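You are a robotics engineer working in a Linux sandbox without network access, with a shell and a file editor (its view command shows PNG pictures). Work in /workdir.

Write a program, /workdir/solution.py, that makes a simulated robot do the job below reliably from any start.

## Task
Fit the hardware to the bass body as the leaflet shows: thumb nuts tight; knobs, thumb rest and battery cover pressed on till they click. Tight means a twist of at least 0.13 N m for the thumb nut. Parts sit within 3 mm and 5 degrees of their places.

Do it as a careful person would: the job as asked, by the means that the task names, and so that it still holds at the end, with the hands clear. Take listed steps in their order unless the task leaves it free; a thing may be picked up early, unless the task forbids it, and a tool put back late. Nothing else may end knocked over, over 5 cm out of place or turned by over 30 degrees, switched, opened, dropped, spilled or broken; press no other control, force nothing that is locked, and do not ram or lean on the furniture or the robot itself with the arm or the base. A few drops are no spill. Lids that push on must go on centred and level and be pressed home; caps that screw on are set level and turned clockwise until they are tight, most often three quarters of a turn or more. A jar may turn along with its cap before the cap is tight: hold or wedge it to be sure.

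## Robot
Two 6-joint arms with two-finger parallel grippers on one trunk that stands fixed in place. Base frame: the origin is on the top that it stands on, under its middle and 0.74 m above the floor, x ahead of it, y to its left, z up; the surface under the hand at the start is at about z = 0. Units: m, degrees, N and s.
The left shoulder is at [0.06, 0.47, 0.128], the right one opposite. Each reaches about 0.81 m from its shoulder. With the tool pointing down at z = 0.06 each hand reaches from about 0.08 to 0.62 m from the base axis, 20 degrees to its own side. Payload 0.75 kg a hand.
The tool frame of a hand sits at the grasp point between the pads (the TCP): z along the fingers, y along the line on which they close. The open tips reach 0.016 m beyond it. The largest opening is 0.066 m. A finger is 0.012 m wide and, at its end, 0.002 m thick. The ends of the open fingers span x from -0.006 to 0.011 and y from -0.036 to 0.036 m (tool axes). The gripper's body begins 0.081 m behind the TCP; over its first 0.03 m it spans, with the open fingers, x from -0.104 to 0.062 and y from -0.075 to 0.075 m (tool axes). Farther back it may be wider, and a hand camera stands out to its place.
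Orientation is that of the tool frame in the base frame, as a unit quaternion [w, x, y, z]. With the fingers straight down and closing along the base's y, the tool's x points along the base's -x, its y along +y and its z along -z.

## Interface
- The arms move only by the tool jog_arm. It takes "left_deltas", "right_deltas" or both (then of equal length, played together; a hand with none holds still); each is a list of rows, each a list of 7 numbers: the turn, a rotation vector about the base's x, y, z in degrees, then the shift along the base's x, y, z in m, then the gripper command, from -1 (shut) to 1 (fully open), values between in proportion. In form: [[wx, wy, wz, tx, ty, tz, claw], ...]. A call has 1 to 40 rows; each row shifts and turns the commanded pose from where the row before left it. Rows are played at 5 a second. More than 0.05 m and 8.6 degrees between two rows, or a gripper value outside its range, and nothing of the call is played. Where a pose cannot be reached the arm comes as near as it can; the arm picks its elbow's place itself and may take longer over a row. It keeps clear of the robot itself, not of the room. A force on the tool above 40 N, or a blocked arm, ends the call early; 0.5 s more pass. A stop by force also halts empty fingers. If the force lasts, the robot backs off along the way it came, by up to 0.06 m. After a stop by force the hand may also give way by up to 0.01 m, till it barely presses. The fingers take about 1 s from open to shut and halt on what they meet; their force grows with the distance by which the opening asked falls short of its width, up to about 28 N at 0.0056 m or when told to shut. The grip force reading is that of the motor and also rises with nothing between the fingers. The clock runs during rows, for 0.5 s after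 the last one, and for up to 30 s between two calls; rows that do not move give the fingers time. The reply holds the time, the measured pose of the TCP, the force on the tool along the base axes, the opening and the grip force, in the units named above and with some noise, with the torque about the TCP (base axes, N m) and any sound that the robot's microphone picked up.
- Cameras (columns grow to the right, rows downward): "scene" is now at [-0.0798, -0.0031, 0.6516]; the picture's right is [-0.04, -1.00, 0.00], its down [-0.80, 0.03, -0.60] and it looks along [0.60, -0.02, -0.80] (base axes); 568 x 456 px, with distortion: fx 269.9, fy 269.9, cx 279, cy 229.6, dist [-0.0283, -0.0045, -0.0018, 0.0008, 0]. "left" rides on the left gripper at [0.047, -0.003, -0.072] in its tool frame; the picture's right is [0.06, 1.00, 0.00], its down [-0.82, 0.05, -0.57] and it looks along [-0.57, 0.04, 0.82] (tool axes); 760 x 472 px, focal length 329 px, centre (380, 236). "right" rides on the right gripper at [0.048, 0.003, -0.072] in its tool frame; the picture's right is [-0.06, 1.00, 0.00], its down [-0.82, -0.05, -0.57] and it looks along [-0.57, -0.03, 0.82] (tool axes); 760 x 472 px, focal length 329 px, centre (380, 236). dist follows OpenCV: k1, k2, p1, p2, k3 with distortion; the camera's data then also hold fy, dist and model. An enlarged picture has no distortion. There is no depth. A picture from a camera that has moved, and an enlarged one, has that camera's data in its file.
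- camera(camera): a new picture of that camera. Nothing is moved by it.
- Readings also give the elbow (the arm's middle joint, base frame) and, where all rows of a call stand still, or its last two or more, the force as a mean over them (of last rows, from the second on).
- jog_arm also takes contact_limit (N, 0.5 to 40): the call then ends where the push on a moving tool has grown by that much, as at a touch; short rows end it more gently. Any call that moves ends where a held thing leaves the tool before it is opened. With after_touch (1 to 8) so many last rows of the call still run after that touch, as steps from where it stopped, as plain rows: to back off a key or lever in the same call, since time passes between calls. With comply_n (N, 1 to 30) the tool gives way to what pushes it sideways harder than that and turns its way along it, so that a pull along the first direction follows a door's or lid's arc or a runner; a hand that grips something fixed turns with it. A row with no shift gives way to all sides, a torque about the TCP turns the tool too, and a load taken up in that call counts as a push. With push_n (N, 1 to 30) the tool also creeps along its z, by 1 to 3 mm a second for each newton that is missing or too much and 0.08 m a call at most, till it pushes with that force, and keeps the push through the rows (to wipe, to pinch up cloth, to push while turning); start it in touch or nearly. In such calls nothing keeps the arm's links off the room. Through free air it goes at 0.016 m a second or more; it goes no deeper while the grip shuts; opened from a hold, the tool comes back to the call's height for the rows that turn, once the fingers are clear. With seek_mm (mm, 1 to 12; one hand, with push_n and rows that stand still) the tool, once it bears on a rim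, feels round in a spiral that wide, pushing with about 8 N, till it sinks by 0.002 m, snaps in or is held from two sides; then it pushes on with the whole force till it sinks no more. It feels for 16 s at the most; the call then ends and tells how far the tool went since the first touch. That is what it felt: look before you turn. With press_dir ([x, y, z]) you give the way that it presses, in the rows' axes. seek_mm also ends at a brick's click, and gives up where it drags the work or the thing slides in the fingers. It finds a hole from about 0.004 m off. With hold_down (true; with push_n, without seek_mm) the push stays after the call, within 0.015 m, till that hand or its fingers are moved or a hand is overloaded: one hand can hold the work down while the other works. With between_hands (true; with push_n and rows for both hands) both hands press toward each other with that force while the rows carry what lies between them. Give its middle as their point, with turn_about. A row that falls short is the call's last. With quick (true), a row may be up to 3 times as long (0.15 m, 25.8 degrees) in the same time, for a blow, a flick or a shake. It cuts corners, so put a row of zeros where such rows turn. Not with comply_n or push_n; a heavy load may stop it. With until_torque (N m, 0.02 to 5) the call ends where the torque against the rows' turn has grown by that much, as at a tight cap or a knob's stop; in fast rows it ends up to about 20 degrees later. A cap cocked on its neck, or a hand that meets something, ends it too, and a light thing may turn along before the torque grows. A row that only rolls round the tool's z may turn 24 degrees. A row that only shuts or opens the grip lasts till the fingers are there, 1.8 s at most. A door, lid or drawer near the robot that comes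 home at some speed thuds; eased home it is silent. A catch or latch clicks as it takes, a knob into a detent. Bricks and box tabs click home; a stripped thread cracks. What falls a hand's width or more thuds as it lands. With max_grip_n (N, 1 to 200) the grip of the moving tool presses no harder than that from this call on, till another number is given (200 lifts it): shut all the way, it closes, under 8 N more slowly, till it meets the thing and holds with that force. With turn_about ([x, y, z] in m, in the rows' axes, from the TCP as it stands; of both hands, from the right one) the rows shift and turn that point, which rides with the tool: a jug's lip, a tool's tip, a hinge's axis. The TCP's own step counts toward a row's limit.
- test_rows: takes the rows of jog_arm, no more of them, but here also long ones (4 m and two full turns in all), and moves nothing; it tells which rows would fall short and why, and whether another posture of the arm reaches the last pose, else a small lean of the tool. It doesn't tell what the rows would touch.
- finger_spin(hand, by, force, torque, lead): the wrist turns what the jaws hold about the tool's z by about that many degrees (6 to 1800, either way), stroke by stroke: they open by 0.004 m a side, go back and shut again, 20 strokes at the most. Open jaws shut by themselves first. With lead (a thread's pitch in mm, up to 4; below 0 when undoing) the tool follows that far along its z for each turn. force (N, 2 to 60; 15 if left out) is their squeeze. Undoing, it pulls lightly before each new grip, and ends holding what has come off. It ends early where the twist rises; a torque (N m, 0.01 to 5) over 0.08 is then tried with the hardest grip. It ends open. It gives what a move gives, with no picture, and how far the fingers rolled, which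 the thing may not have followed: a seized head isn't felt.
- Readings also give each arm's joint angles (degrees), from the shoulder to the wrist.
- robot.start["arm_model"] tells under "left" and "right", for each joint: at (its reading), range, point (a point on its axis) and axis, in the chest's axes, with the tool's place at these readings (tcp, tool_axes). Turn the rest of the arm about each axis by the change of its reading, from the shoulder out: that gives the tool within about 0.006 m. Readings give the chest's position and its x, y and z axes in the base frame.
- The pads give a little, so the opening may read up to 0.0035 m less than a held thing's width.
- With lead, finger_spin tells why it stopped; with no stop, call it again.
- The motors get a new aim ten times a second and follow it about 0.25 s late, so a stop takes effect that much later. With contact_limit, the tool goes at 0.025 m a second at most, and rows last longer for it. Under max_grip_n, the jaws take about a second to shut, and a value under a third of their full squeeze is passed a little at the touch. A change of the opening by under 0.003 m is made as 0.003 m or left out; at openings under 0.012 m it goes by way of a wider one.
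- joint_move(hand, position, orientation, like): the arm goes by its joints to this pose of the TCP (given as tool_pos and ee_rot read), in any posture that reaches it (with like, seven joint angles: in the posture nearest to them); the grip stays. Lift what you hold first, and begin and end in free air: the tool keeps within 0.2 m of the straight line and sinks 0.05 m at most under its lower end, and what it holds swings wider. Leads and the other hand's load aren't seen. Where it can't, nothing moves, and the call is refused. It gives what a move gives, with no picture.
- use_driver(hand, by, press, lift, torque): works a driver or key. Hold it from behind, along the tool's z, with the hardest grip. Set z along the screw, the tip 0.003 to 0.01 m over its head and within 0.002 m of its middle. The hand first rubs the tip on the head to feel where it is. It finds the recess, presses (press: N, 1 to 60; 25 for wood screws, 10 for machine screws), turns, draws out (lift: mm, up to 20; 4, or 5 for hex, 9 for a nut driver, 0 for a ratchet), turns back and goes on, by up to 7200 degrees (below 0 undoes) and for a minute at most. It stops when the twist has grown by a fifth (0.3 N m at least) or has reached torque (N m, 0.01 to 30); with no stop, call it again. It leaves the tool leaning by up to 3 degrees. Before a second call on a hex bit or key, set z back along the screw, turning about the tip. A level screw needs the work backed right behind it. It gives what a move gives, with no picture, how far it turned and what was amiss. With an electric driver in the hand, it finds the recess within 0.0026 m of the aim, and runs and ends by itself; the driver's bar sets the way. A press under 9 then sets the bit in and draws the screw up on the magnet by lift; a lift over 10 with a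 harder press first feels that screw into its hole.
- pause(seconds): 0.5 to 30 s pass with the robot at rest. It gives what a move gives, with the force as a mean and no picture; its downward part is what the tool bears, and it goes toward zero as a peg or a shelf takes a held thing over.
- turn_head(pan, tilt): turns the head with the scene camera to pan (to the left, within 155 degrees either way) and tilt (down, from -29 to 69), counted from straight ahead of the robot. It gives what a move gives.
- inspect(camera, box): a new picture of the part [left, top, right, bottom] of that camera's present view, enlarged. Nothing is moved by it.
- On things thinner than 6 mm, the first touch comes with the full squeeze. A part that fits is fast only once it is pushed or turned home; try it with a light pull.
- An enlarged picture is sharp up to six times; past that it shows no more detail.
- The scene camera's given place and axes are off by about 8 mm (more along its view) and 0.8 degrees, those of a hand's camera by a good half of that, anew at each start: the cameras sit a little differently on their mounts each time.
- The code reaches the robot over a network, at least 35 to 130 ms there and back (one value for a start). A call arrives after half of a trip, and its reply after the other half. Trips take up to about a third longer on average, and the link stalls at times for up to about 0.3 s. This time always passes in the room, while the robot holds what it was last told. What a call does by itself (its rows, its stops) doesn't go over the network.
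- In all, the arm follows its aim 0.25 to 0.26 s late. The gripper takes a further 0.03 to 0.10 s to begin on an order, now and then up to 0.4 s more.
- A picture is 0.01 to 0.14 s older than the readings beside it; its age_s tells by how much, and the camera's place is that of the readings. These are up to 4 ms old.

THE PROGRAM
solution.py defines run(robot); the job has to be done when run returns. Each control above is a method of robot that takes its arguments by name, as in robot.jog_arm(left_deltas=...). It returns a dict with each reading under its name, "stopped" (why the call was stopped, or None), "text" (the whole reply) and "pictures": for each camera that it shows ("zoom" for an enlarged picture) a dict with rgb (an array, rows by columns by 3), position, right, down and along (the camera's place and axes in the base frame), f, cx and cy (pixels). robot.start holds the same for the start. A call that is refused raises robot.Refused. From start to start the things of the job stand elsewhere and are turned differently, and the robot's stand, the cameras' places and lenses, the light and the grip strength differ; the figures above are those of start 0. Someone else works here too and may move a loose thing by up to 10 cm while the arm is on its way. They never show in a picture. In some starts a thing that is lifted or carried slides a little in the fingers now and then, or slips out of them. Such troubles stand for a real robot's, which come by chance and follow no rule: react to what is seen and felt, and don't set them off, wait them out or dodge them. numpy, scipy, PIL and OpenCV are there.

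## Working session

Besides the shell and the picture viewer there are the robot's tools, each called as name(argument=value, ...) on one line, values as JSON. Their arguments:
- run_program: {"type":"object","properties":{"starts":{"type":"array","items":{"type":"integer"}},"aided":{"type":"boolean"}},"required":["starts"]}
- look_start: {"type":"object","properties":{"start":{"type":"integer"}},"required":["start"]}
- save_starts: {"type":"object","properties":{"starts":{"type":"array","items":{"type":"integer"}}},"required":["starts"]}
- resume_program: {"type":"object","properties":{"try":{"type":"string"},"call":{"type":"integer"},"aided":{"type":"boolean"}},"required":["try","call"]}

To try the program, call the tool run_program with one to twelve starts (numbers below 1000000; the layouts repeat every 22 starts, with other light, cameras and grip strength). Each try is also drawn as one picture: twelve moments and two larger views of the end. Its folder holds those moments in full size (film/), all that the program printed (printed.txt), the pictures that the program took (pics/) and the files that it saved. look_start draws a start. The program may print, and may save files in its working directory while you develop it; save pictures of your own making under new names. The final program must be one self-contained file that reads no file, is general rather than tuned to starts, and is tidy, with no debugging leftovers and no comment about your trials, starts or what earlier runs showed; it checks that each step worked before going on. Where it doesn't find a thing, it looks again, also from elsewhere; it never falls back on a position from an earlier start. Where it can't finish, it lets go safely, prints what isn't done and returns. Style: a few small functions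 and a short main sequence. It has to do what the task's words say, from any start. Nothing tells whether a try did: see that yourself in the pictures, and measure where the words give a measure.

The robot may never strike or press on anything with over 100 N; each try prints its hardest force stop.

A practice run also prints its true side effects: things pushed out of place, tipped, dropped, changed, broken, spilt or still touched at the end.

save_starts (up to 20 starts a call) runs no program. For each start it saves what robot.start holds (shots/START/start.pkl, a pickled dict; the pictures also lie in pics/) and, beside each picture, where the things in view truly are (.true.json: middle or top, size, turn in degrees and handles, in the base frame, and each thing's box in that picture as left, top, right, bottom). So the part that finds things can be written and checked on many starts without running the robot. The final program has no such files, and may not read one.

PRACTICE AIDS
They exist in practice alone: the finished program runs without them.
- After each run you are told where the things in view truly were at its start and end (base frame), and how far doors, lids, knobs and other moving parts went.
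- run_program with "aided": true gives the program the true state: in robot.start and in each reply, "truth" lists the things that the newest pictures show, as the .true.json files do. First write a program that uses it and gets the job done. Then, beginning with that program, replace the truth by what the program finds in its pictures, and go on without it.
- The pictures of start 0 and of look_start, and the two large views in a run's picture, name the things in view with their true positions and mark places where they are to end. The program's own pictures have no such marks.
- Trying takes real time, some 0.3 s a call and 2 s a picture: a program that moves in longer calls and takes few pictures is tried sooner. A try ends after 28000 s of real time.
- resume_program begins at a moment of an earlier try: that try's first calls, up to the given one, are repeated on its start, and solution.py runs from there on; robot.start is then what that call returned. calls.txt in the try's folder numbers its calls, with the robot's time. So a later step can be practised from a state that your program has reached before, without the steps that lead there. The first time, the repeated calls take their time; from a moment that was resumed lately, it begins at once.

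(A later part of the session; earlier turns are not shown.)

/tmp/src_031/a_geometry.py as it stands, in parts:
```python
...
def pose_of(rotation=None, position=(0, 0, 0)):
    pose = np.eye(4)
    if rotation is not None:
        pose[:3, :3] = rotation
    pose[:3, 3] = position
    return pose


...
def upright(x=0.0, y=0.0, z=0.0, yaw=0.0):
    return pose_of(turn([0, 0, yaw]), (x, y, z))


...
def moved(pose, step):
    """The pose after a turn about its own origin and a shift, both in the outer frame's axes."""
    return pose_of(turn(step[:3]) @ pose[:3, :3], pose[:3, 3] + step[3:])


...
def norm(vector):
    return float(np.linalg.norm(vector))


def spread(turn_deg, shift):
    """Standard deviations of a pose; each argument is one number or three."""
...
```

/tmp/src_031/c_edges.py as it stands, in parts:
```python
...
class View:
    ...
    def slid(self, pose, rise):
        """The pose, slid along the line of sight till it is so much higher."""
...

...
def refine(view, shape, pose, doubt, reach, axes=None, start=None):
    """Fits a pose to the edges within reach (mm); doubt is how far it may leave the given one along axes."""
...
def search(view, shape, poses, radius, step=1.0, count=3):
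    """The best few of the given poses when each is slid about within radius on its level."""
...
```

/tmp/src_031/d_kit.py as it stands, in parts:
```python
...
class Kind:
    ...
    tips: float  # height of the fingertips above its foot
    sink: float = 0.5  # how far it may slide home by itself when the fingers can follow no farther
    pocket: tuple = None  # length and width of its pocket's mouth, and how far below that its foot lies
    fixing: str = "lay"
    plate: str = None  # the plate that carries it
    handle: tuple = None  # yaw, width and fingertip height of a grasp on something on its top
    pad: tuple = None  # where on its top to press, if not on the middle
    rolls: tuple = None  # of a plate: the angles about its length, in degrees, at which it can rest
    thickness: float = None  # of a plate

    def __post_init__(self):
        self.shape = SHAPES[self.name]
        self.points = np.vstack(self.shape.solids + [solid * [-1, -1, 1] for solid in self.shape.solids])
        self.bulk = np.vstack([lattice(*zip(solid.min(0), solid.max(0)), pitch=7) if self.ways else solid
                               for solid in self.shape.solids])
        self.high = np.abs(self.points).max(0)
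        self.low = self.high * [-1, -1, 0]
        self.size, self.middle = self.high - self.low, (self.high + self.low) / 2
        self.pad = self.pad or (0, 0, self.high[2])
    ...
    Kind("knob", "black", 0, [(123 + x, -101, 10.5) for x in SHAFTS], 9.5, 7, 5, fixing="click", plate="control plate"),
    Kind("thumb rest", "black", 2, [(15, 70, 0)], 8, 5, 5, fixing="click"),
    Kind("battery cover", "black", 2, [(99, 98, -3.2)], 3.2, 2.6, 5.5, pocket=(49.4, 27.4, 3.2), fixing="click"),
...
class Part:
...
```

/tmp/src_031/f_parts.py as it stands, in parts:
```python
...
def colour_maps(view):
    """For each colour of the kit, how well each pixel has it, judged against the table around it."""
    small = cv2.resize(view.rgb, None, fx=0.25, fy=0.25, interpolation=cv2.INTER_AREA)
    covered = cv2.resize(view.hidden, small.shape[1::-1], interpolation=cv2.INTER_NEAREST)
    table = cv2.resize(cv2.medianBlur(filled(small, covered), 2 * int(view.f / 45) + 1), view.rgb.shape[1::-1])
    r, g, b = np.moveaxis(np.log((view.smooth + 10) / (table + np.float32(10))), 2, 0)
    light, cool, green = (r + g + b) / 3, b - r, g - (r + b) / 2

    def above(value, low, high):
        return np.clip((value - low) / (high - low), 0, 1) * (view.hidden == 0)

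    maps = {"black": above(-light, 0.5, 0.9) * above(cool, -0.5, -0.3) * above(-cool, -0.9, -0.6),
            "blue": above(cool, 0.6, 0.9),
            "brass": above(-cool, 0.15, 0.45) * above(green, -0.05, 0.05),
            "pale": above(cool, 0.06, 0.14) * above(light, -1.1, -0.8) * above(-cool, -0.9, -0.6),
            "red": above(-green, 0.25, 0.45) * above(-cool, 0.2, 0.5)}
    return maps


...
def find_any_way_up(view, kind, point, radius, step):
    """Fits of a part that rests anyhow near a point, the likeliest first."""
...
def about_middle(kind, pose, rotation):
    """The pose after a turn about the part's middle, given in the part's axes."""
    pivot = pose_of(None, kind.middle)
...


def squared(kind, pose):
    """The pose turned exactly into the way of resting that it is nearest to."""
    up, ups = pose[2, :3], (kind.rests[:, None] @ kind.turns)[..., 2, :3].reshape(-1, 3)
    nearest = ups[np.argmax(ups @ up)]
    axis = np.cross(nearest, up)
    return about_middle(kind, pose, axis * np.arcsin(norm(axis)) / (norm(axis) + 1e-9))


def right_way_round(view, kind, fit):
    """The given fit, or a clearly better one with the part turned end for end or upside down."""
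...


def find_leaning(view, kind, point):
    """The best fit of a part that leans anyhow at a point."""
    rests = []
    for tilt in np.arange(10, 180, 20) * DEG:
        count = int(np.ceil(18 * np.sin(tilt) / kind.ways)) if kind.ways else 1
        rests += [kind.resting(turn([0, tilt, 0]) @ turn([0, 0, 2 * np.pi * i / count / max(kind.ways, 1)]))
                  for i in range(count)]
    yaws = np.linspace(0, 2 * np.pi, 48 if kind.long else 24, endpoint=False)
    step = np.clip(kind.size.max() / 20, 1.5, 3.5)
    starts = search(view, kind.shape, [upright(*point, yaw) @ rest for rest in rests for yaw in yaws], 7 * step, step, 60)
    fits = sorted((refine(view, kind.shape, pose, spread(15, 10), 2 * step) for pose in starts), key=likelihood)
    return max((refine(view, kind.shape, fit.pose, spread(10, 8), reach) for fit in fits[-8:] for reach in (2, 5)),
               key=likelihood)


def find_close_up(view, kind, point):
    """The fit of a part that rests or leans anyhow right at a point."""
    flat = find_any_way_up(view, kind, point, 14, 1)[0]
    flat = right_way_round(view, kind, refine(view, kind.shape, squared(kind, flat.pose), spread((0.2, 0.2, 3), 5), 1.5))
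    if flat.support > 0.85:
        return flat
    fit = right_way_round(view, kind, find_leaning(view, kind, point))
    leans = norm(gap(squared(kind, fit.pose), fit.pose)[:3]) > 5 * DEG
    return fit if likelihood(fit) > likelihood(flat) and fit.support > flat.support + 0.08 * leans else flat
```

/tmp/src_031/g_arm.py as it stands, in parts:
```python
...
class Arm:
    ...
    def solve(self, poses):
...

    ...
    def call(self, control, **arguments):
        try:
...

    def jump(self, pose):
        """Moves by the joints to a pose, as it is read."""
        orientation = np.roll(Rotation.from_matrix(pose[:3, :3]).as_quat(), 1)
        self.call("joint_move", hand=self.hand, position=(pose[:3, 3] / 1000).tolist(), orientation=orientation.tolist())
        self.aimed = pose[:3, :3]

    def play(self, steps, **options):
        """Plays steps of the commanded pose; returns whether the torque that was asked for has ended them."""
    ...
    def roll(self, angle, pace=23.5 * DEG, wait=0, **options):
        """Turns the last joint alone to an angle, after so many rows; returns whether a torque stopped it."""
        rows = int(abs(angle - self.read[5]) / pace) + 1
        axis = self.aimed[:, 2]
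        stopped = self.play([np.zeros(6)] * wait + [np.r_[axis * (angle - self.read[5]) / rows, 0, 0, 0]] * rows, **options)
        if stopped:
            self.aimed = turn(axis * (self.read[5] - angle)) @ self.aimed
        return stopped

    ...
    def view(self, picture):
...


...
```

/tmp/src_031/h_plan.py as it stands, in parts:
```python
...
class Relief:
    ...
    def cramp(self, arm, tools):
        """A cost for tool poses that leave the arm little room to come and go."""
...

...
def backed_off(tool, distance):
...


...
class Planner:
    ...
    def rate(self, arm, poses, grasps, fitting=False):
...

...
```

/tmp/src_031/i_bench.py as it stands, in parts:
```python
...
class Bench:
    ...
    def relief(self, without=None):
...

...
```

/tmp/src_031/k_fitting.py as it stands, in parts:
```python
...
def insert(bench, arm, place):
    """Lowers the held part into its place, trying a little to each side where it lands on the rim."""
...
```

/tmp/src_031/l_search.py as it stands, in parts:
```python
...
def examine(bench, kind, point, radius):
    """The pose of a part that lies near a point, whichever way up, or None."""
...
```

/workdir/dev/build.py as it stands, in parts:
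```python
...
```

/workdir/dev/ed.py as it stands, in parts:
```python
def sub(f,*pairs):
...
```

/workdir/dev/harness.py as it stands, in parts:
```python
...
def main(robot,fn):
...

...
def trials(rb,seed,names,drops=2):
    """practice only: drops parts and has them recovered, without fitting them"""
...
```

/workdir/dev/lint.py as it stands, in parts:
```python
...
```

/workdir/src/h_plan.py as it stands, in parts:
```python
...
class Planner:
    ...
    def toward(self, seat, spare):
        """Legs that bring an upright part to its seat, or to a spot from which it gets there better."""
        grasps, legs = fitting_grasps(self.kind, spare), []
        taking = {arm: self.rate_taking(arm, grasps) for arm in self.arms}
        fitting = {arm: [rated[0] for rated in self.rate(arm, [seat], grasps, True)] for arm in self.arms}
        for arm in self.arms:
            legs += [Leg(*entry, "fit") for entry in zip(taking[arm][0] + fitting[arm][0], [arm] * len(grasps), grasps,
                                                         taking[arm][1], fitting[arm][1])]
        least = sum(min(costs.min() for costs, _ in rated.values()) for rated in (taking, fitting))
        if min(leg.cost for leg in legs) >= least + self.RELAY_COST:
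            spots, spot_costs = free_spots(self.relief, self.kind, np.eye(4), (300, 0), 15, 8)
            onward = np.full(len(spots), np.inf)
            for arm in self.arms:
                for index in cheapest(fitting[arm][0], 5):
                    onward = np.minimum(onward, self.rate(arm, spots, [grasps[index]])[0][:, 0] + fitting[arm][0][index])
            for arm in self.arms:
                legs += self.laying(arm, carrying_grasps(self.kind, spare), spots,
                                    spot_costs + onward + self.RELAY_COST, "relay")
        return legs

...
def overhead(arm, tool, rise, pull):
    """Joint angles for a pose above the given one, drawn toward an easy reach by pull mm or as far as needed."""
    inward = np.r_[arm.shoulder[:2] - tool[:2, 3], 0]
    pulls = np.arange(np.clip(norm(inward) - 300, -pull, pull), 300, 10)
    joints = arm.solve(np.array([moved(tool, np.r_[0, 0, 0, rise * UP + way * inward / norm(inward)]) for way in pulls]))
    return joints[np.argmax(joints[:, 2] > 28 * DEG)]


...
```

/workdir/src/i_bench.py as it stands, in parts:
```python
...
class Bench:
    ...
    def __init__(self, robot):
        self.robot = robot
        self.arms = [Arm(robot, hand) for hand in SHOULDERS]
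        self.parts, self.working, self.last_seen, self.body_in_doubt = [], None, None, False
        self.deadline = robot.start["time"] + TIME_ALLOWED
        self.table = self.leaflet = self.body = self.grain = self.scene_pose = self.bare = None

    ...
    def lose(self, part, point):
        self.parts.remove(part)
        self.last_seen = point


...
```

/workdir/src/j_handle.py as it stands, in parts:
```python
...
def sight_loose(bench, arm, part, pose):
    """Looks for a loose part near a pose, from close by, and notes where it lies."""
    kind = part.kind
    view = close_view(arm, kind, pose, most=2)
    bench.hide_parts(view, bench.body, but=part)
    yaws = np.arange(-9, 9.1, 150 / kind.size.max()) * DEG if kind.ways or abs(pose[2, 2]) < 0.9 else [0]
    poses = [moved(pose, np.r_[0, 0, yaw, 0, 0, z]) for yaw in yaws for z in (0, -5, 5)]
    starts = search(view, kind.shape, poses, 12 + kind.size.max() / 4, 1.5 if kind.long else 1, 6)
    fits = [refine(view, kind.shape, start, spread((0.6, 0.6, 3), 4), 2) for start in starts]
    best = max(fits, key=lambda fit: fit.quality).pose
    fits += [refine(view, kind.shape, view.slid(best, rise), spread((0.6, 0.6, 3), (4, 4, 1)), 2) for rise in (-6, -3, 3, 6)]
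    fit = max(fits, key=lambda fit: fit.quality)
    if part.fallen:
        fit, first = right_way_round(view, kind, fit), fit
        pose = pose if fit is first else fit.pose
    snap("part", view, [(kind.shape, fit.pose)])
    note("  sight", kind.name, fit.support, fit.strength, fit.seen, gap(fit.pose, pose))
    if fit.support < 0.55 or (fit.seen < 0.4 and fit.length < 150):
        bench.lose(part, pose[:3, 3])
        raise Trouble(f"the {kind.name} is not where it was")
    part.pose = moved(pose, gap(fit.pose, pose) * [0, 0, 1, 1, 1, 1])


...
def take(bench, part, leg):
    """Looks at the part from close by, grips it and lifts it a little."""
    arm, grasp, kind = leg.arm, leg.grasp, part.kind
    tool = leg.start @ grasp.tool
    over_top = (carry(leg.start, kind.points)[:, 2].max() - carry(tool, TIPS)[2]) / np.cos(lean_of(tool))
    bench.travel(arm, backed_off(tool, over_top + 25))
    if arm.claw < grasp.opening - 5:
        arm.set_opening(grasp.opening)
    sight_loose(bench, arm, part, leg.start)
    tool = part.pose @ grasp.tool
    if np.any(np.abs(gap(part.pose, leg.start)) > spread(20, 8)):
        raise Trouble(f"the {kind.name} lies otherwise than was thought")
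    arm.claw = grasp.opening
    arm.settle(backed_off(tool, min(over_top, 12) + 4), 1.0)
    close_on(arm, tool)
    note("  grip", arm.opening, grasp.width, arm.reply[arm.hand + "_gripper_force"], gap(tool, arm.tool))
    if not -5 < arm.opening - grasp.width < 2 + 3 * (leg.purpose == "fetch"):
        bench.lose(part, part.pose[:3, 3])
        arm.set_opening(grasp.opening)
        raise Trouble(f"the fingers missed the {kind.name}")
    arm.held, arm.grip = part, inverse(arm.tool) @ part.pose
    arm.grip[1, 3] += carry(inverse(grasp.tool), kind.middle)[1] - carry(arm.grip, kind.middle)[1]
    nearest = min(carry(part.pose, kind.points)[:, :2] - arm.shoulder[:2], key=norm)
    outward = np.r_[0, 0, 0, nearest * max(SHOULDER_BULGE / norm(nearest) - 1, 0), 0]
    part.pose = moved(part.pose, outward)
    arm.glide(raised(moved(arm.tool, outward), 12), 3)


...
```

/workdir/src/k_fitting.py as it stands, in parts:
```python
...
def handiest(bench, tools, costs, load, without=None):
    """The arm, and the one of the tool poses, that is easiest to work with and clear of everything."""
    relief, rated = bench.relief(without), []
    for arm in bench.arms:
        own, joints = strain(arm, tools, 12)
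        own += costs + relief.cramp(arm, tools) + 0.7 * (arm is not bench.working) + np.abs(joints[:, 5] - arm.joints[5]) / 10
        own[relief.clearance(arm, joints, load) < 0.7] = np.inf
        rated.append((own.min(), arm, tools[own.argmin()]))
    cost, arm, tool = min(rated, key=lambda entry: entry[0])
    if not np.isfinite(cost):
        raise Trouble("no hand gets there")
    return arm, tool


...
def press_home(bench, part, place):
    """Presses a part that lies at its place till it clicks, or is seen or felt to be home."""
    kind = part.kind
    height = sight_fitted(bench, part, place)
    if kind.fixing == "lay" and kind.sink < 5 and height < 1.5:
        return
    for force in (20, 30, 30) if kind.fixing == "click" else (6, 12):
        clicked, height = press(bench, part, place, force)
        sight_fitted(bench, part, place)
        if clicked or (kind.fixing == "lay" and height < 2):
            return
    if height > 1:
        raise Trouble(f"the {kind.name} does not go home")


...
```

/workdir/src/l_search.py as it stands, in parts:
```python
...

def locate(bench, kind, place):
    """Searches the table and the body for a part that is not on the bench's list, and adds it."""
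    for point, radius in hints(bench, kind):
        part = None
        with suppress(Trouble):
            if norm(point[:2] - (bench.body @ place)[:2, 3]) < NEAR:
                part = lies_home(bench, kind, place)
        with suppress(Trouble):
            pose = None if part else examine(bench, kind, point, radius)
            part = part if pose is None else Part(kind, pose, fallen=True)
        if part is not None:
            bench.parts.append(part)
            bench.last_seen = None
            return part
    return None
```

```bash
cd /workdir/dev && python3 - <<'E'
from ed import *
sub('d_kit.py','''    thickness: float = None  # of a plate
''','''    thickness: float = None  # of a plate
    two_faced: bool = False  # whether it looks the same upside down
''','''8, 5, 5, fixing="click"),''','''8, 5, 5, fixing="click", two_faced=True),''')
sub('f_parts.py','''def squared(kind, pose):''','''def overturned(kind, pose):
    return about_middle(kind, pose, (np.pi, 0, 0))


def squared(kind, pose):''',
'''    starts = search(view, kind.shape, [upright(*point, yaw) @ rest for rest in rests for yaw in yaws], 7 * step, step, 60)
''','''    poses = [upright(*point, yaw) @ rest for rest in rests for yaw in yaws]
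    starts = search(view, kind.shape, poses, 7 * step, step, 60)
''',
'''    flat = find_any_way_up(view, kind, point, 14, 1)[0]
    flat = right_way_round(view, kind, refine(view, kind.shape, squared(kind, flat.pose), spread((0.2, 0.2, 3), 5), 1.5))
''','''    rough = squared(kind, find_any_way_up(view, kind, point, 14, 1)[0].pose)
    flat = right_way_round(view, kind, refine(view, kind.shape, rough, spread((0.2, 0.2, 3), 5), 1.5))
''','''    maps = {"black": above''','''    return {"black": above''','''above(-cool, 0.2, 0.5)}
    return maps
''','''above(-cool, 0.2, 0.5)}
''')
sub('g_arm.py','''        orientation = np.roll(Rotation.from_matrix(pose[:3, :3]).as_quat(), 1)
        self.call("joint_move", hand=self.hand, position=(pose[:3, 3] / 1000).tolist(), orientation=orientation.tolist())
''','''        orientation = np.roll(Rotation.from_matrix(pose[:3, :3]).as_quat(), 1).tolist()
        self.call("joint_move", hand=self.hand, position=(pose[:3, 3] / 1000).tolist(), orientation=orientation)
''','''        stopped = self.play([np.zeros(6)] * wait + [np.r_[axis * (angle - self.read[5]) / rows, 0, 0, 0]] * rows, **options)
''','''        step = np.r_[axis * (angle - self.read[5]) / rows, 0, 0, 0]
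        stopped = self.play([np.zeros(6)] * wait + [step] * rows, **options)
''')
sub('h_plan.py','''                    onward = np.minimum(onward, self.rate(arm, spots, [grasps[index]])[0][:, 0] + fitting[arm][0][index])
''','''                    retaking = self.rate(arm, spots, [grasps[index]])[0][:, 0]
                    onward = np.minimum(onward, retaking + fitting[arm][0][index])
''','''    joints = arm.solve(np.array([moved(tool, np.r_[0, 0, 0, rise * UP + way * inward / norm(inward)]) for way in pulls]))
''','''    shifts = [rise * UP + way * inward / norm(inward) for way in pulls]
    joints = arm.solve(np.array([pose_of(None, shift) @ tool for shift in shifts]))
''')
sub('i_bench.py','''        self.parts, self.working, self.last_seen, self.body_in_doubt = [], None, None, False
''','''        self.parts, self.working, self.body_in_doubt = [], None, False
        self.last_seen, self.last_up = None, UP  # where a lost part was, and which way its top pointed
''','''        self.last_seen = point
''','''        self.last_seen, self.last_up = point, part.pose[:3, 2]
''')
sub('j_handle.py','''    fits += [refine(view, kind.shape, view.slid(best, rise), spread((0.6, 0.6, 3), (4, 4, 1)), 2) for rise in (-6, -3, 3, 6)]
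''','''    fits += [refine(view, kind.shape, view.slid(best, rise), spread((0.6, 0.6, 3), (4, 4, 1)), 2)
             for rise in (-6, -3, 3, 6)]
''','''    if part.fallen:
''','''    if part.fallen and not kind.two_faced:
''','''backed_off(tool, min(over_top, 12) + 4), 1.0)''','''backed_off(tool, np.clip(12, over_top - 10, over_top) + 4), 1.0)''')
sub('k_fitting.py','''        own += costs + relief.cramp(arm, tools) + 0.7 * (arm is not bench.working) + np.abs(joints[:, 5] - arm.joints[5]) / 10
''','''        own += costs + relief.cramp(arm, tools)
        own += 0.7 * (arm is not bench.working) + np.abs(joints[:, 5] - arm.joints[5]) / 10
''','''    if height > 1:
        raise Trouble''','''    if height > 1.2:
        if kind.two_faced:
            part.pose, part.place = overturned(kind, part.pose), None
        raise Trouble''')
sub('l_search.py','''        with suppress(Trouble):
            pose = None if part else examine(bench, kind, point, radius)
            part = part if pose is None else Part(kind, pose, fallen=True)
        if part is not None:
''','''        with suppress(Trouble):
            part = part or lies_loose(bench, kind, point, radius)
        if part is not None:
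''','''def locate(bench, kind, place):''','''def lies_loose(bench, kind, point, radius):
    """The part that is seen to lie loose near a point, or None."""
    pose = examine(bench, kind, point, radius)
    if pose is None:
        return None
    wrong_face = kind.two_faced and pose[:3, 2] @ bench.last_up < 0
    return Part(kind, overturned(kind, pose) if wrong_face else pose, fallen=True)


def locate(bench, kind, place):''')
E
cd /workdir; python3 dev/lint.py; cat src/b_shapes.py src/c_edges.py src/e_body.py
```

```text
unused: ['misses', 'crease', 'shortfall', 'misses', 'would_scrape']
long: []


# ---------------------------------------------------------------- shapes

def lattice(*ranges, pitch):
    """Points that fill a box, its faces included."""
    return np.array(list(product(*[np.linspace(low, high, int(np.ceil((high - low) / pitch)) + 1)
                                   for low, high in ranges])))


def loop(length, width, radius, z, x=0.0, y=0.0):
    """The corners of a level rectangle with rounded corners, anticlockwise."""
    radius = max(min(radius, length / 2, width / 2), 0.01)
    arc = np.linspace(0, np.pi / 2, int(2 + 2.5 * np.sqrt(radius)))
    points = []
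    for quarter, signs in enumerate(((1, 1), (-1, 1), (-1, -1), (1, -1))):
        angles = arc + quarter * np.pi / 2
        middle = np.array([x, y]) + np.array(signs) * [length / 2 - radius, width / 2 - radius]
        points.append(middle + radius * np.c_[np.cos(angles), np.sin(angles)])
    points = np.vstack(points)
    return np.c_[points, np.full(len(points), z)]


def circle(diameter, z, x=0.0, y=0.0):
    return loop(diameter, diameter, diameter / 2, z, x, y)


def block(length, width, radius, bottom, top, fillet=0.0, x=0.0, y=0.0):
    """Points whose hull is an upright block with rounded corners and a filleted top."""
    loops = [loop(length, width, radius, bottom, x, y)]
    for angle in np.linspace(0, np.pi / 2, 4 if fillet else 1):
        inset = fillet * (1 - np.cos(angle))
        loops.append(loop(length - 2 * inset, width - 2 * inset, radius - inset,
                          top - fillet * (1 - np.sin(angle)), x, y))
    return np.vstack(loops)


def post(diameter, bottom, top, fillet=0.0, x=0.0, y=0.0):
    return block(diameter, diameter, diameter / 2, bottom, top, fillet, x, y)


@dataclass
class Shape:
    """Convex solids from the lowest up, and closed lines on faces that look up and on faces that look down."""
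    solids: list
    marks: list = field(default_factory=list)
    under: list = field(default_factory=list)
    mouth: np.ndarray = None  # a corner of the mouth of the pocket that it is sunk in


def fingers(opening):
    """The two finger wedges in the tool frame."""
    wedge = np.array([(-1.85, 0.27, 15.5), (8.15, 0.27, 15.5), (-1.85, 1.9, 15.5), (8.15, 1.9, 15.5),
                      (19.4, 6.3, -38), (19.4, 23.3, -38), (-18.9, 4.4, -38), (-18.9, 23.3, -38)])
    wedge[:, 1] += opening / 2
    return [wedge, wedge * [1, -1, 1]]


def knuckles(opening):
    """The thick upper parts of the fingers in the tool frame."""
    knuckle = np.array([(x, y + opening / 2, z) for x, z in ((20, -36), (-19, -36), (32, -47), (-26, -55), (30, -58))
                        for y in (4.5, 26)])
    return [knuckle, knuckle * [1, -1, 1]]


# ---------------------------------------------------------------- fitting shapes to pictures

class View:
    """An undistorted picture, its camera's pose, and the pixels that are known to be hidden."""

    def __init__(self, picture, pose):
        self.picture, self.rgb, self.pose = picture, picture["rgb"], pose
        self.f, self.centre = picture["f"], np.array([picture["cx"], picture["cy"]])
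        self.smooth = cv2.GaussianBlur(self.rgb.astype(np.float32), (0, 0), 0.8)
        self.hidden = np.zeros(self.rgb.shape[:2], np.uint8)

    def project(self, points):
        local = (points - self.pose[:3, 3]) @ self.pose[:3, :3]
        return local[..., :2] / np.maximum(local[..., 2:], 1.0) * self.f + self.centre

    def cast(self, pixels, z):
        """The points at height z that the pixels show."""
        pixels = np.asarray(pixels, float)
        rays = np.insert((pixels - self.centre) / self.f, 2, 1.0, axis=-1) @ self.pose[:3, :3].T
        return self.pose[:3, 3] + rays * (z - self.pose[2, 3]) / rays[..., 2:]

    def slid(self, pose, rise):
        """The pose, slid along the line of sight till it is so much higher."""
        return moved(pose, np.r_[0, 0, 0, rise * (pose[:3, 3] - self.pose[:3, 3]) / (pose[2, 3] - self.pose[2, 3])])

    def scale(self, point):
        """Pixels per mm at a point."""
        return self.f / max((point - self.pose[:3, 3]) @ self.pose[:3, 2], 1.0)

    def shows(self, pixels, border=3):
        height, width = self.hidden.shape
        x, y = np.moveaxis(np.rint(pixels).astype(int), -1, 0)
        within = (x >= border) & (x < width - border) & (y >= border) & (y < height - border)
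        return within & (self.hidden[np.clip(y, 0, height - 1), np.clip(x, 0, width - 1)] == 0)

    def in_front(self, points):
        """Points whose hull is that part of the given points' hull which lies in front of the camera."""
        depth = (points - self.pose[:3, 3]) @ self.pose[:3, 2] - 8
        front, back = points[depth > 0], points[depth <= 0]
        shares = depth[depth > 0, None] / (depth[depth > 0, None] - depth[depth <= 0])
        return np.vstack([front, (front[:, None] + shares[..., None] * (back - front[:, None])).reshape(-1, 3)])

    def hide(self, solids, pose, margin=1.0):
        for points in (self.in_front(carry(pose, solid)) for solid in solids):
            if len(points):
                hull = cv2.convexHull(np.rint(self.project(points)).astype(np.int32))
                cv2.fillConvexPoly(self.hidden, hull, 1)
                cv2.polylines(self.hidden, [hull], True, 1, int(2 * margin * self.scale(points.mean(0))) + 1)

    def sample(self, pixels):
        return cv2.remap(self.smooth, pixels.astype(np.float32), None, cv2.INTER_CUBIC,
                         borderMode=cv2.BORDER_REPLICATE)


def along_loop(points, pixels, spacing):
    """Evenly spaced points of a closed line, and the line's outward normals in the picture."""
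    steps = np.roll(pixels, -1, 0) - pixels
    lengths = np.hypot(*steps.T) + 1e-9
    ends = np.cumsum(lengths)
    count = int(np.clip(ends[-1] / spacing, 6, 400))
    at = (np.arange(count) + 0.5) * ends[-1] / count
    side = np.searchsorted(ends, at)
    share = 1 - (ends[side] - at) / lengths[side]
    sense = np.sign(np.sum(pixels[:, 0] * steps[:, 1] - pixels[:, 1] * steps[:, 0]))
    normals = sense * np.c_[steps[side, 1], -steps[side, 0]] / lengths[side, None]
    return points[side] + share[:, None] * (np.roll(points, -1, 0) - points)[side], normals


def depth_inside(hull, pixels):
    """How far pixels lie inside a convex polygon."""
    sides = np.roll(hull, -1, 0) - hull
    sides /= np.hypot(*sides.T)[:, None] + 1e-9
    offsets = pixels[:, None] - hull
    return (sides[:, 0] * offsets[..., 1] - sides[:, 1] * offsets[..., 0]).min(1)


def outline(view, shape, pose, spacing):
    """Visible edge points in the shape's frame, their normals in the picture, and which of them lie on marks."""
    hulls, curves, eye = [], [], carry(inverse(pose), view.pose[:3, 3])
    for solid in shape.solids if eye[2] > 0 else shape.solids[::-1]:
        pixels = view.project(carry(pose, solid))
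        corners = cv2.convexHull(pixels.astype(np.float32), returnPoints=False).ravel()
        hulls.append(pixels[corners])
        curves.append((solid[corners], pixels[corners], len(hulls)))
    for mark in shape.marks:
        if eye[2] > mark[0, 2] + 0.15 * norm(eye):
            level = sum(solid[:, 2].max() < mark[0, 2] + 0.5 for solid in shape.solids)
            curves.append((mark, view.project(carry(pose, mark)), level))
    if eye[2] < -0.15 * norm(eye):
        curves += [(mark, view.project(carry(pose, mark)), len(hulls)) for mark in shape.under]
    found = []
    for index, (points, pixels, level) in enumerate(curves):
        points, normals = along_loop(points, pixels, spacing)
        pixels = view.project(carry(pose, points))
        inside = np.array([depth_inside(hull, pixels) for hull in hulls]).reshape(len(hulls), len(points))
        keep = (inside[level:] < -0.5).all(0)
        if shape.mouth is not None:
            depth = shape.mouth[2] - points[:, 2:]
            crossing = points + (eye - points) * depth / (eye[2] - points[:, 2:])
            keep &= (depth[:, 0] < -1.5) | (np.abs(crossing[:, :2]) < shape.mouth[:2] - 1).all(1)
        found.append((points[keep], normals[keep], np.full(keep.sum(), index >= len(hulls))))
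    return [np.concatenate(column) for column in zip(*found)]


def contrast(change, level):
    """The strength of a colour change against the local brightness; changes of hue count more."""
    relative = change / (level + 25)
    grey = relative.mean(-1)
    return np.sqrt(grey ** 2 + 3 * ((relative - grey[..., None]) ** 2).sum(-1))


def edge_peaks(view, pixels, normals, reach):
    """Places and strengths of the edges that cross each normal within reach."""
    steps = np.arange(-reach - 2, reach + 3)
    lines = pixels[:, None] + steps[:, None] * normals[:, None]
    tangents = 1.5 * normals[:, None, ::-1] * [1, -1]
    profile = sum(view.sample(lines + side * tangents) for side in (-1, 0, 1)) / 3
    level = ndimage.uniform_filter1d(profile, 13, axis=1)
    strength = contrast(profile[:, 2:] - profile[:, :-2], level[:, 1:-1])
    slope = np.linalg.norm(profile[:, 2:] - profile[:, :-2], axis=2)
    before, here, after = slope[:, :-2], slope[:, 1:-1], slope[:, 2:]
    peak = (here > before) & (here >= after) & view.shows(lines[:, 2:-2])
    places = steps[2:-2] + peak * (after - before) / (2 * np.maximum(2 * here - before - after, 1e-6))
    return places, strength[:, 1:-1] * peak


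def pixel_rates(view, points, normals, origin):
    """Motion of points along their normals per unit turn about the origin and per unit shift."""
    local = (points - view.pose[:3, 3]) @ view.pose[:3, :3]
    rates = np.c_[normals, -(normals * local[:, :2]).sum(1) / local[:, 2]] * view.f / local[:, 2:]
    rates = rates @ view.pose[:3, :3].T
    return np.c_[np.cross(points - origin, rates), rates]


@dataclass
class Fit:
    pose: np.ndarray
    support: float = 0.0  # share of the outline in view that lies on edges
    strength: float = 0.0  # mean contrast along it
    seen: float = 0.0  # share of the outline that is in view
    length: float = 0.0  # length of the outline in view
    all_round: float = 0.0  # the support in the direction in which it is weakest
    face: float = 0.0  # above 0 if the marks that should be in view are there, below 0 if they are missing

    @property
    def quality(self):
        return self.support + self.strength

    @property
    def evidence(self):
        return (0.6 * self.support + 0.4 * self.all_round - 0.4) * self.length


def refine(view, shape, pose, doubt, reach, axes=None, start=None):
    """Fits a pose to the edges within reach (mm); doubt is how far it may leave the given one along axes."""
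    to_world = np.kron(np.eye(2), np.eye(3) if axes is None else axes) * doubt
    prior, pose = pose, pose if start is None else start
    scale = view.scale(pose[:3, 3])
    spacing = np.clip(scale, 2.5, 6)
    for width in np.geomspace(max(reach * scale, 2), 2, 4):
        points, normals, marked = outline(view, shape, pose, spacing)
        points = carry(pose, points)
        shown = view.shows(view.project(points))
        if shown.sum() < 8:
            return Fit(pose)
        points, normals = points[shown], normals[shown]
        places, strengths = edge_peaks(view, view.project(points), normals, int(1.5 * width) + 1)
        rates = pixel_rates(view, points, normals, pose[:3, 3]) @ to_world
        known = np.linalg.solve(to_world, gap(pose, prior))
        step, rows = np.zeros(6), np.arange(len(points))
        for blur in np.linspace(0.7, 0.35, 4) * width:
            misses = places - (rates @ step)[:, None]
            best = np.argmax(strengths * np.exp(-0.5 * (misses / blur) ** 2), 1)
            firm = strengths[rows, best] ** 2 / (strengths[rows, best] ** 2 + 0.05 ** 2)
            weights = 0.3 * firm / (1 + (misses[rows, best] / blur) ** 2) ** 2
            step = np.linalg.solve(rates.T * weights @ rates + np.eye(6),
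                                   rates.T @ (weights * places[rows, best]) - known)
        pose = moved(pose, to_world @ step)
    close = np.exp(-0.5 * (misses[rows, best] / max(0.8, 0.25 * scale)) ** 2)
    facing, on_edge = (normals @ circle(2, 0)[:, :2].T) ** 4, close * firm
    return Fit(pose, on_edge.mean(), np.mean(close * np.minimum(strengths[rows, best], 0.6)), shown.mean(),
               len(points) * spacing / scale, np.min(on_edge @ facing / (facing.sum(0) + 1)),
               np.sum(on_edge[marked[shown]] - 0.55) * spacing / scale)


def edge_maps(view, pixel, half, shrink):
    """Edge evidence in eight directions around a pixel, in a picture shrunk by a whole factor."""
    size = 2 * int(half / shrink) + 1
    grid = np.stack(np.meshgrid(*2 * [(np.arange(size * shrink) - (size * shrink - 1) / 2)]), -1) + pixel
    patch = cv2.resize(view.sample(grid), (size, size), interpolation=cv2.INTER_AREA)
    level = cv2.blur(patch, (5, 5))
    dx, dy = cv2.Sobel(patch, -1, 1, 0) / 4, cv2.Sobel(patch, -1, 0, 1) / 4
    angles = np.arange(8) * np.pi / 8
    strength = np.array([contrast(dx * np.cos(a) + dy * np.sin(a), level) for a in angles])
    total = strength.max(0)
    ridge = total / (cv2.dilate(total, np.ones((3, 3))) + 1e-6)
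    evidence = (strength / (total + 1e-6)) ** 6 * ridge ** 2 * total ** 2 / (total ** 2 + 0.07 ** 2)
    shown = view.shows(grid[shrink // 2::shrink, shrink // 2::shrink])
    return np.where(shown, evidence, 0.15).astype(np.float32)


def search(view, shape, poses, radius, step=1.0, count=3):
    """The best few of the given poses when each is slid about within radius on its level."""
    centre = poses[0][:3, 3]
    scale = view.scale(centre)
    shrink = max(1, round(step * scale))
    extent = max(np.linalg.norm(points, axis=1).max() for points in shape.solids + shape.marks)
    middle = view.project(centre)
    maps = edge_maps(view, middle, min(1.5 * scale * (radius + extent), 500), shrink)
    size = maps.shape[1]
    ticks = np.arange(-int(radius / step), int(radius / step) + 1) * step
    shifts = np.array([(x, y, 0) for x in ticks for y in ticks if np.hypot(x, y) <= radius], np.float32)
    results = []
    for pose in poses:
        points, normals, _ = outline(view, shape, pose, max(2.5, scale * extent / 12))
        pixels = view.project(shifts[:, None] + carry(pose, points))
        cells = np.clip(np.rint((pixels - middle) / shrink).astype(int) + size // 2, 0, size - 1)
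        bins = np.rint(np.arctan2(normals[:, 1], normals[:, 0]) * 8 / np.pi).astype(int) % 8
        scores = maps[bins, cells[..., 1], cells[..., 0]].mean(1)
        for _ in range(min(count, 6 if len(poses) < 200 else 1)):
            best = scores.argmax()
            results.append((scores[best], moved(pose, np.r_[0, 0, 0, shifts[best]])))
            scores[np.linalg.norm(shifts - shifts[best], axis=1) < 2.5 * step] = 0
    results.sort(key=lambda result: -result[0])
    return [pose for _, pose in results[:count]]


# ---------------------------------------------------------------- finding the body

def join_tiles(tiles, pose):
    """One view made of overlapping enlarged pictures from one camera, their exposures matched."""
    f = max(tile["f"] for tile in tiles)
    boxes = [np.r_[-tile["cx"], -tile["cy"], tile["rgb"].shape[1] - tile["cx"], tile["rgb"].shape[0] - tile["cy"]]
             * f / tile["f"] for tile in tiles]
    low, high = np.min(boxes, 0)[:2], np.max(boxes, 0)[2:]
    size = tuple((high - low).astype(int))
    total, weight = np.zeros(size[::-1] + (3,), np.float32), np.full(size[::-1] + (1,), 1e-6, np.float32)
    for tile, box in zip(tiles, boxes):
        warp = np.c_[np.eye(2) * f / tile["f"], box[:2] - low]
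        rgb = cv2.warpAffine(tile["rgb"].astype(np.float32), warp, size, flags=cv2.INTER_CUBIC)
        inner = np.pad(np.ones(np.subtract(tile["rgb"].shape[:2], 6), np.uint8), 3)
        share = cv2.warpAffine(cv2.distanceTransform(inner, cv2.DIST_L1, 3), warp, size)[..., None]
        both = ((share > 1) & (weight > 1))[..., 0]
        if both.any():
            rgb *= (total[both] / weight[both]).mean(0) / rgb[both].mean(0)
        total += rgb * share
        weight += share
    view = View({"rgb": np.clip(total / weight, 0, 255).astype(np.uint8), "f": f, "cx": -low[0], "cy": -low[1]}, pose)
    view.hidden[weight[..., 0] < 1] = 1
    return view


def flatten(view, image, frame, corner, size, cell):
    """The image resampled on the plane z = 0 of a frame; columns go along its x and rows along its y."""
    lens = np.array([[view.f, 0, view.centre[0]], [0, view.f, view.centre[1]], [0, 0, 1]])
    cells = np.array([[cell, 0, corner[0]], [0, cell, corner[1]], [0, 0, 0], [0, 0, 1]])
    warp = lens @ (inverse(view.pose) @ frame)[:3] @ cells
    flat = cv2.warpPerspective(image, warp, size, flags=cv2.INTER_LINEAR | cv2.WARP_INVERSE_MAP)
    shown = cv2.warpPerspective(1 - view.hidden, warp, size, flags=cv2.INTER_NEAREST | cv2.WARP_INVERSE_MAP)
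    ahead = warp[2, 0] * np.arange(size[0]) + warp[2, 1] * np.arange(size[1])[:, None] + warp[2, 2] > 10
    return flat, (shown > 0) & ahead


def paint(image, points, corner, cell, value):
    cv2.fillPoly(image, [np.rint((points[:, :2] - corner) / cell * 8).astype(np.int32)], value, shift=3)


def guess_body(view, count):
    """Rough poses that the body may have, from its amber colour, its outline and its two black pockets."""
    corner, cell = np.array([0, -450]), 4
    flat, _ = flatten(view, view.smooth, upright(z=BODY_TOP), corner, (175, 225), cell)
    amber = np.log((flat[..., 0] + 10) / (flat[..., 2] + 10))
    amber = np.clip(amber - np.median(amber), 0, 0.4)
    guesses = []
    for yaw in np.arange(0, 360, 3) * DEG:
        stamp = np.zeros((141, 141), np.float32)
        for side_wall in (0, -12, -24):
            paint(stamp, carry(upright(side_wall, yaw=yaw), np.insert(BODY_RIM, 2, 0, axis=1)), -70 * cell, cell, 1)
        stamp -= 0.5 * cv2.dilate(stamp, np.ones((13, 13)))
        for mouth, _ in POCKETS[:2]:
            paint(stamp, carry(upright(yaw=yaw), mouth), -70 * cell, cell, -1)
        _, score, _, place = cv2.minMaxLoc(cv2.filter2D(amber, -1, stamp, borderType=cv2.BORDER_CONSTANT))
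        guesses.append((score, upright(*(corner + cell * np.array(place)), BODY_TOP, yaw)))
    distinct = []
    for _, pose in sorted(guesses, key=lambda guess: -guess[0]):
        if all(norm(gap(pose, other) / spread(7, 20)) > 1 for other in distinct):
            distinct.append(pose)
    return distinct[:count]


def find_body(view):
    """The bare body's pose, from its pockets."""
    fits = []
    for guess in guess_body(view, 5):
        poses = [guess @ upright(z=z, yaw=yaw * DEG) for yaw in np.arange(-4, 4.1) for z in (-15, 0, 15)]
        fits += [refine(view, BODY, pose, spread(1, 10), 3) for pose in search(view, BODY, poses, 20, 2, 4)]
    return max(fits, key=lambda fit: fit.support)


def levelled(camera, body):
    """The camera's and the body's poses, moved together so that the body lies level on the table."""
    level = upright(*body[:2, 3], BODY_TOP, yaw_of(body))
    return level @ inverse(body) @ camera, level


class Grain:
    """The wood grain of the body's top, by which any camera that sees it can be placed."""
    CORNER, SPAN = np.array([-190.0, -180.0]), np.array([470, 350])
    COARSE, FINE = 1.2, 0.4

    def __init__(self, view, body):
        self.maps = {}
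        for cell in (self.COARSE, self.FINE):
            top = np.zeros((self.SPAN / cell).astype(int)[::-1], np.uint8)
            paint(top, BODY_RIM, self.CORNER, cell, 1)
            for patch in (NECK_POCKET[0] * [1, 1.04, 1], BODY_SLOPE):
                paint(top, patch, self.CORNER, cell, 0)
            top = cv2.distanceTransform(top, cv2.DIST_L2, 3) * cell > 8
            view.hide(STUDS + [rim for rim, _ in POCKETS], body, 2)
            self.maps[cell] = self.figure(view, body, cell, top)

    def figure(self, view, body, cell, top=True):
        """The fine detail of the top as the view shows it, and where it is valid."""
        image = cv2.GaussianBlur(view.rgb[..., :2].mean(2, np.float32), (0, 0),
                                 np.clip(0.4 * cell * view.f / norm(view.pose[2, 3] - BODY_TOP), 0.3, 3))
        grey, valid = flatten(view, np.log(image + 10), body, self.CORNER, tuple((self.SPAN / cell).astype(int)), cell)
        valid = (valid & top).astype(np.float32)
        near, wide = (cv2.GaussianBlur(grey * valid, (0, 0), width / cell)
                      / (cv2.GaussianBlur(valid, (0, 0), width / cell) + 1e-6) for width in (0.4, 3))
        return (near - wide) * valid, valid

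    def match(self, view, body, cell, half, reach):
        """Points of the top and the pixels at which the view shows them."""
        known, known_valid = self.maps[cell]
        seen, seen_valid = self.figure(view, body, cell, known_valid > 0 if reach < 10 else True)
        whole = cv2.blur(known_valid * seen_valid, (2 * half + 1,) * 2) > (0.97 if reach < 10 else 0.75)
        edge, pairs = half + reach, []
        places = np.argwhere(whole[edge:-edge:half, edge:-edge:half]) * half + edge
        places = places[::len(places) // 500 + 1]
        for y, x in places:
            scores = cv2.matchTemplate(seen[y - edge:y + edge + 1, x - edge:x + edge + 1],
                                       known[y - half:y + half + 1, x - half:x + half + 1], cv2.TM_CCOEFF_NORMED)
            _, best, _, (i, j) = cv2.minMaxLoc(scores)
            if best > 0.55 and 0 < i < 2 * reach and 0 < j < 2 * reach:
                pairs.append((x, y, *(np.array([x + i, y + j]) - reach + summit(scores[j - 1:j + 2, i - 1:i + 2]))))
        pairs = np.array(pairs, float).reshape(-1, 2, 2)
        if len(pairs) >= 8:
            _, agree = cv2.findHomography(pairs[:, 0], pairs[:, 1], cv2.RANSAC, 2.0 if cell > 1 else 1.0)
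            pairs = pairs[(agree.ravel() > 0) & (agree.sum() > 0.2 * len(places) or reach > 9)]
        points = np.insert(pairs * cell + self.CORNER, 2, 0, axis=2)
        return points[:, 0], view.project(carry(body, points[:, 1]))

    def search(self, view, body, reach=40):
        """The body's pose, slid and turned on its level, at which its grain agrees best with the view."""
        known, _ = self.maps[self.COARSE]
        known, edge, results = np.clip(known, -0.04, 0.04), int(reach / self.COARSE), []
        for yaw in np.arange(-8, 8.1) * DEG:
            seen, valid = self.figure(view, body @ upright(yaw=yaw), self.COARSE)
            seen = np.clip(seen, -0.04, 0.04)
            shared, power = (cv2.matchTemplate(np.pad(image, edge), pattern, cv2.TM_CCORR)
                             for image, pattern in ((seen, known), (valid, known ** 2)))
            _, score, _, place = cv2.minMaxLoc(shared / np.sqrt(np.maximum(power, 0) + 0.2))
            results.append((score, yaw, *(np.array(place) - edge) * self.COARSE))
        _, yaw, x, y = max(results)
        return body @ upright(yaw=yaw) @ upright(x, y)

    def place_camera(self, view, body, doubt, rough=False):
        """Corrects the view's pose against the body; returns how many patches of grain agree."""
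        stages = [(self.COARSE, 12, 30), (self.COARSE, 10, 6)] * rough + [(self.FINE, 10, 9), (self.FINE, 10, 4)]
        given = view.pose
        for stage in stages:
            points, pixels = self.match(view, body, *stage)
            if len(points) < 8:
                view.pose = given
                return 0
            points = carry(body, points)
            noise = 0.2 * stage[0] / self.FINE * view.scale(points.mean(0)) * max(1, np.sqrt(len(points) / 30))

            def misses(step):
                view.pose = moved(given, step * doubt)
                return np.r_[(view.project(points) - pixels).ravel() / noise, step]

            misses(optimize.least_squares(misses, gap(view.pose, given) / doubt, loss="soft_l1").x)
        return len(points)


def summit(values):
    """Where the paraboloid through 3 x 3 values peaks, from their middle."""
    slope = np.array([values[1, 2] - values[1, 0], values[2, 1] - values[0, 1]]) / 2
    skew = (values[2, 2] + values[0, 0] - values[0, 2] - values[2, 0]) / 4
    bend = np.array([[values[1, ::2].sum(), skew], [skew, values[::2, 1].sum()]]) - np.eye(2) * 2.00001 * values[1, 1]
    return np.clip(-np.linalg.solve(bend, slope), -1, 1)
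```

```bash
cd /workdir && cat > solution.py <<'E'
import sys,os; sys.path.insert(0,'/workdir/dev')
import harness as H
T={49:['thumb rest','thumb rest'],
   50:['pickup','pickup','pickup','pickup']}
def run(robot):
    n=int(os.getcwd().split('start')[-1].split('/')[0]); H.S.TIME_ALLOWED=3100
    H.main(robot,lambda rb:H.trials(rb,n,T[n]) if n in T else H.S.run(rb))
E
python3 dev/lint.py; python3 dev/build.py /tmp/final_test.py
```

```text
unused: ['misses', 'crease', 'shortfall', 'misses', 'would_scrape']
long: []
2381 lines; longest 120
```

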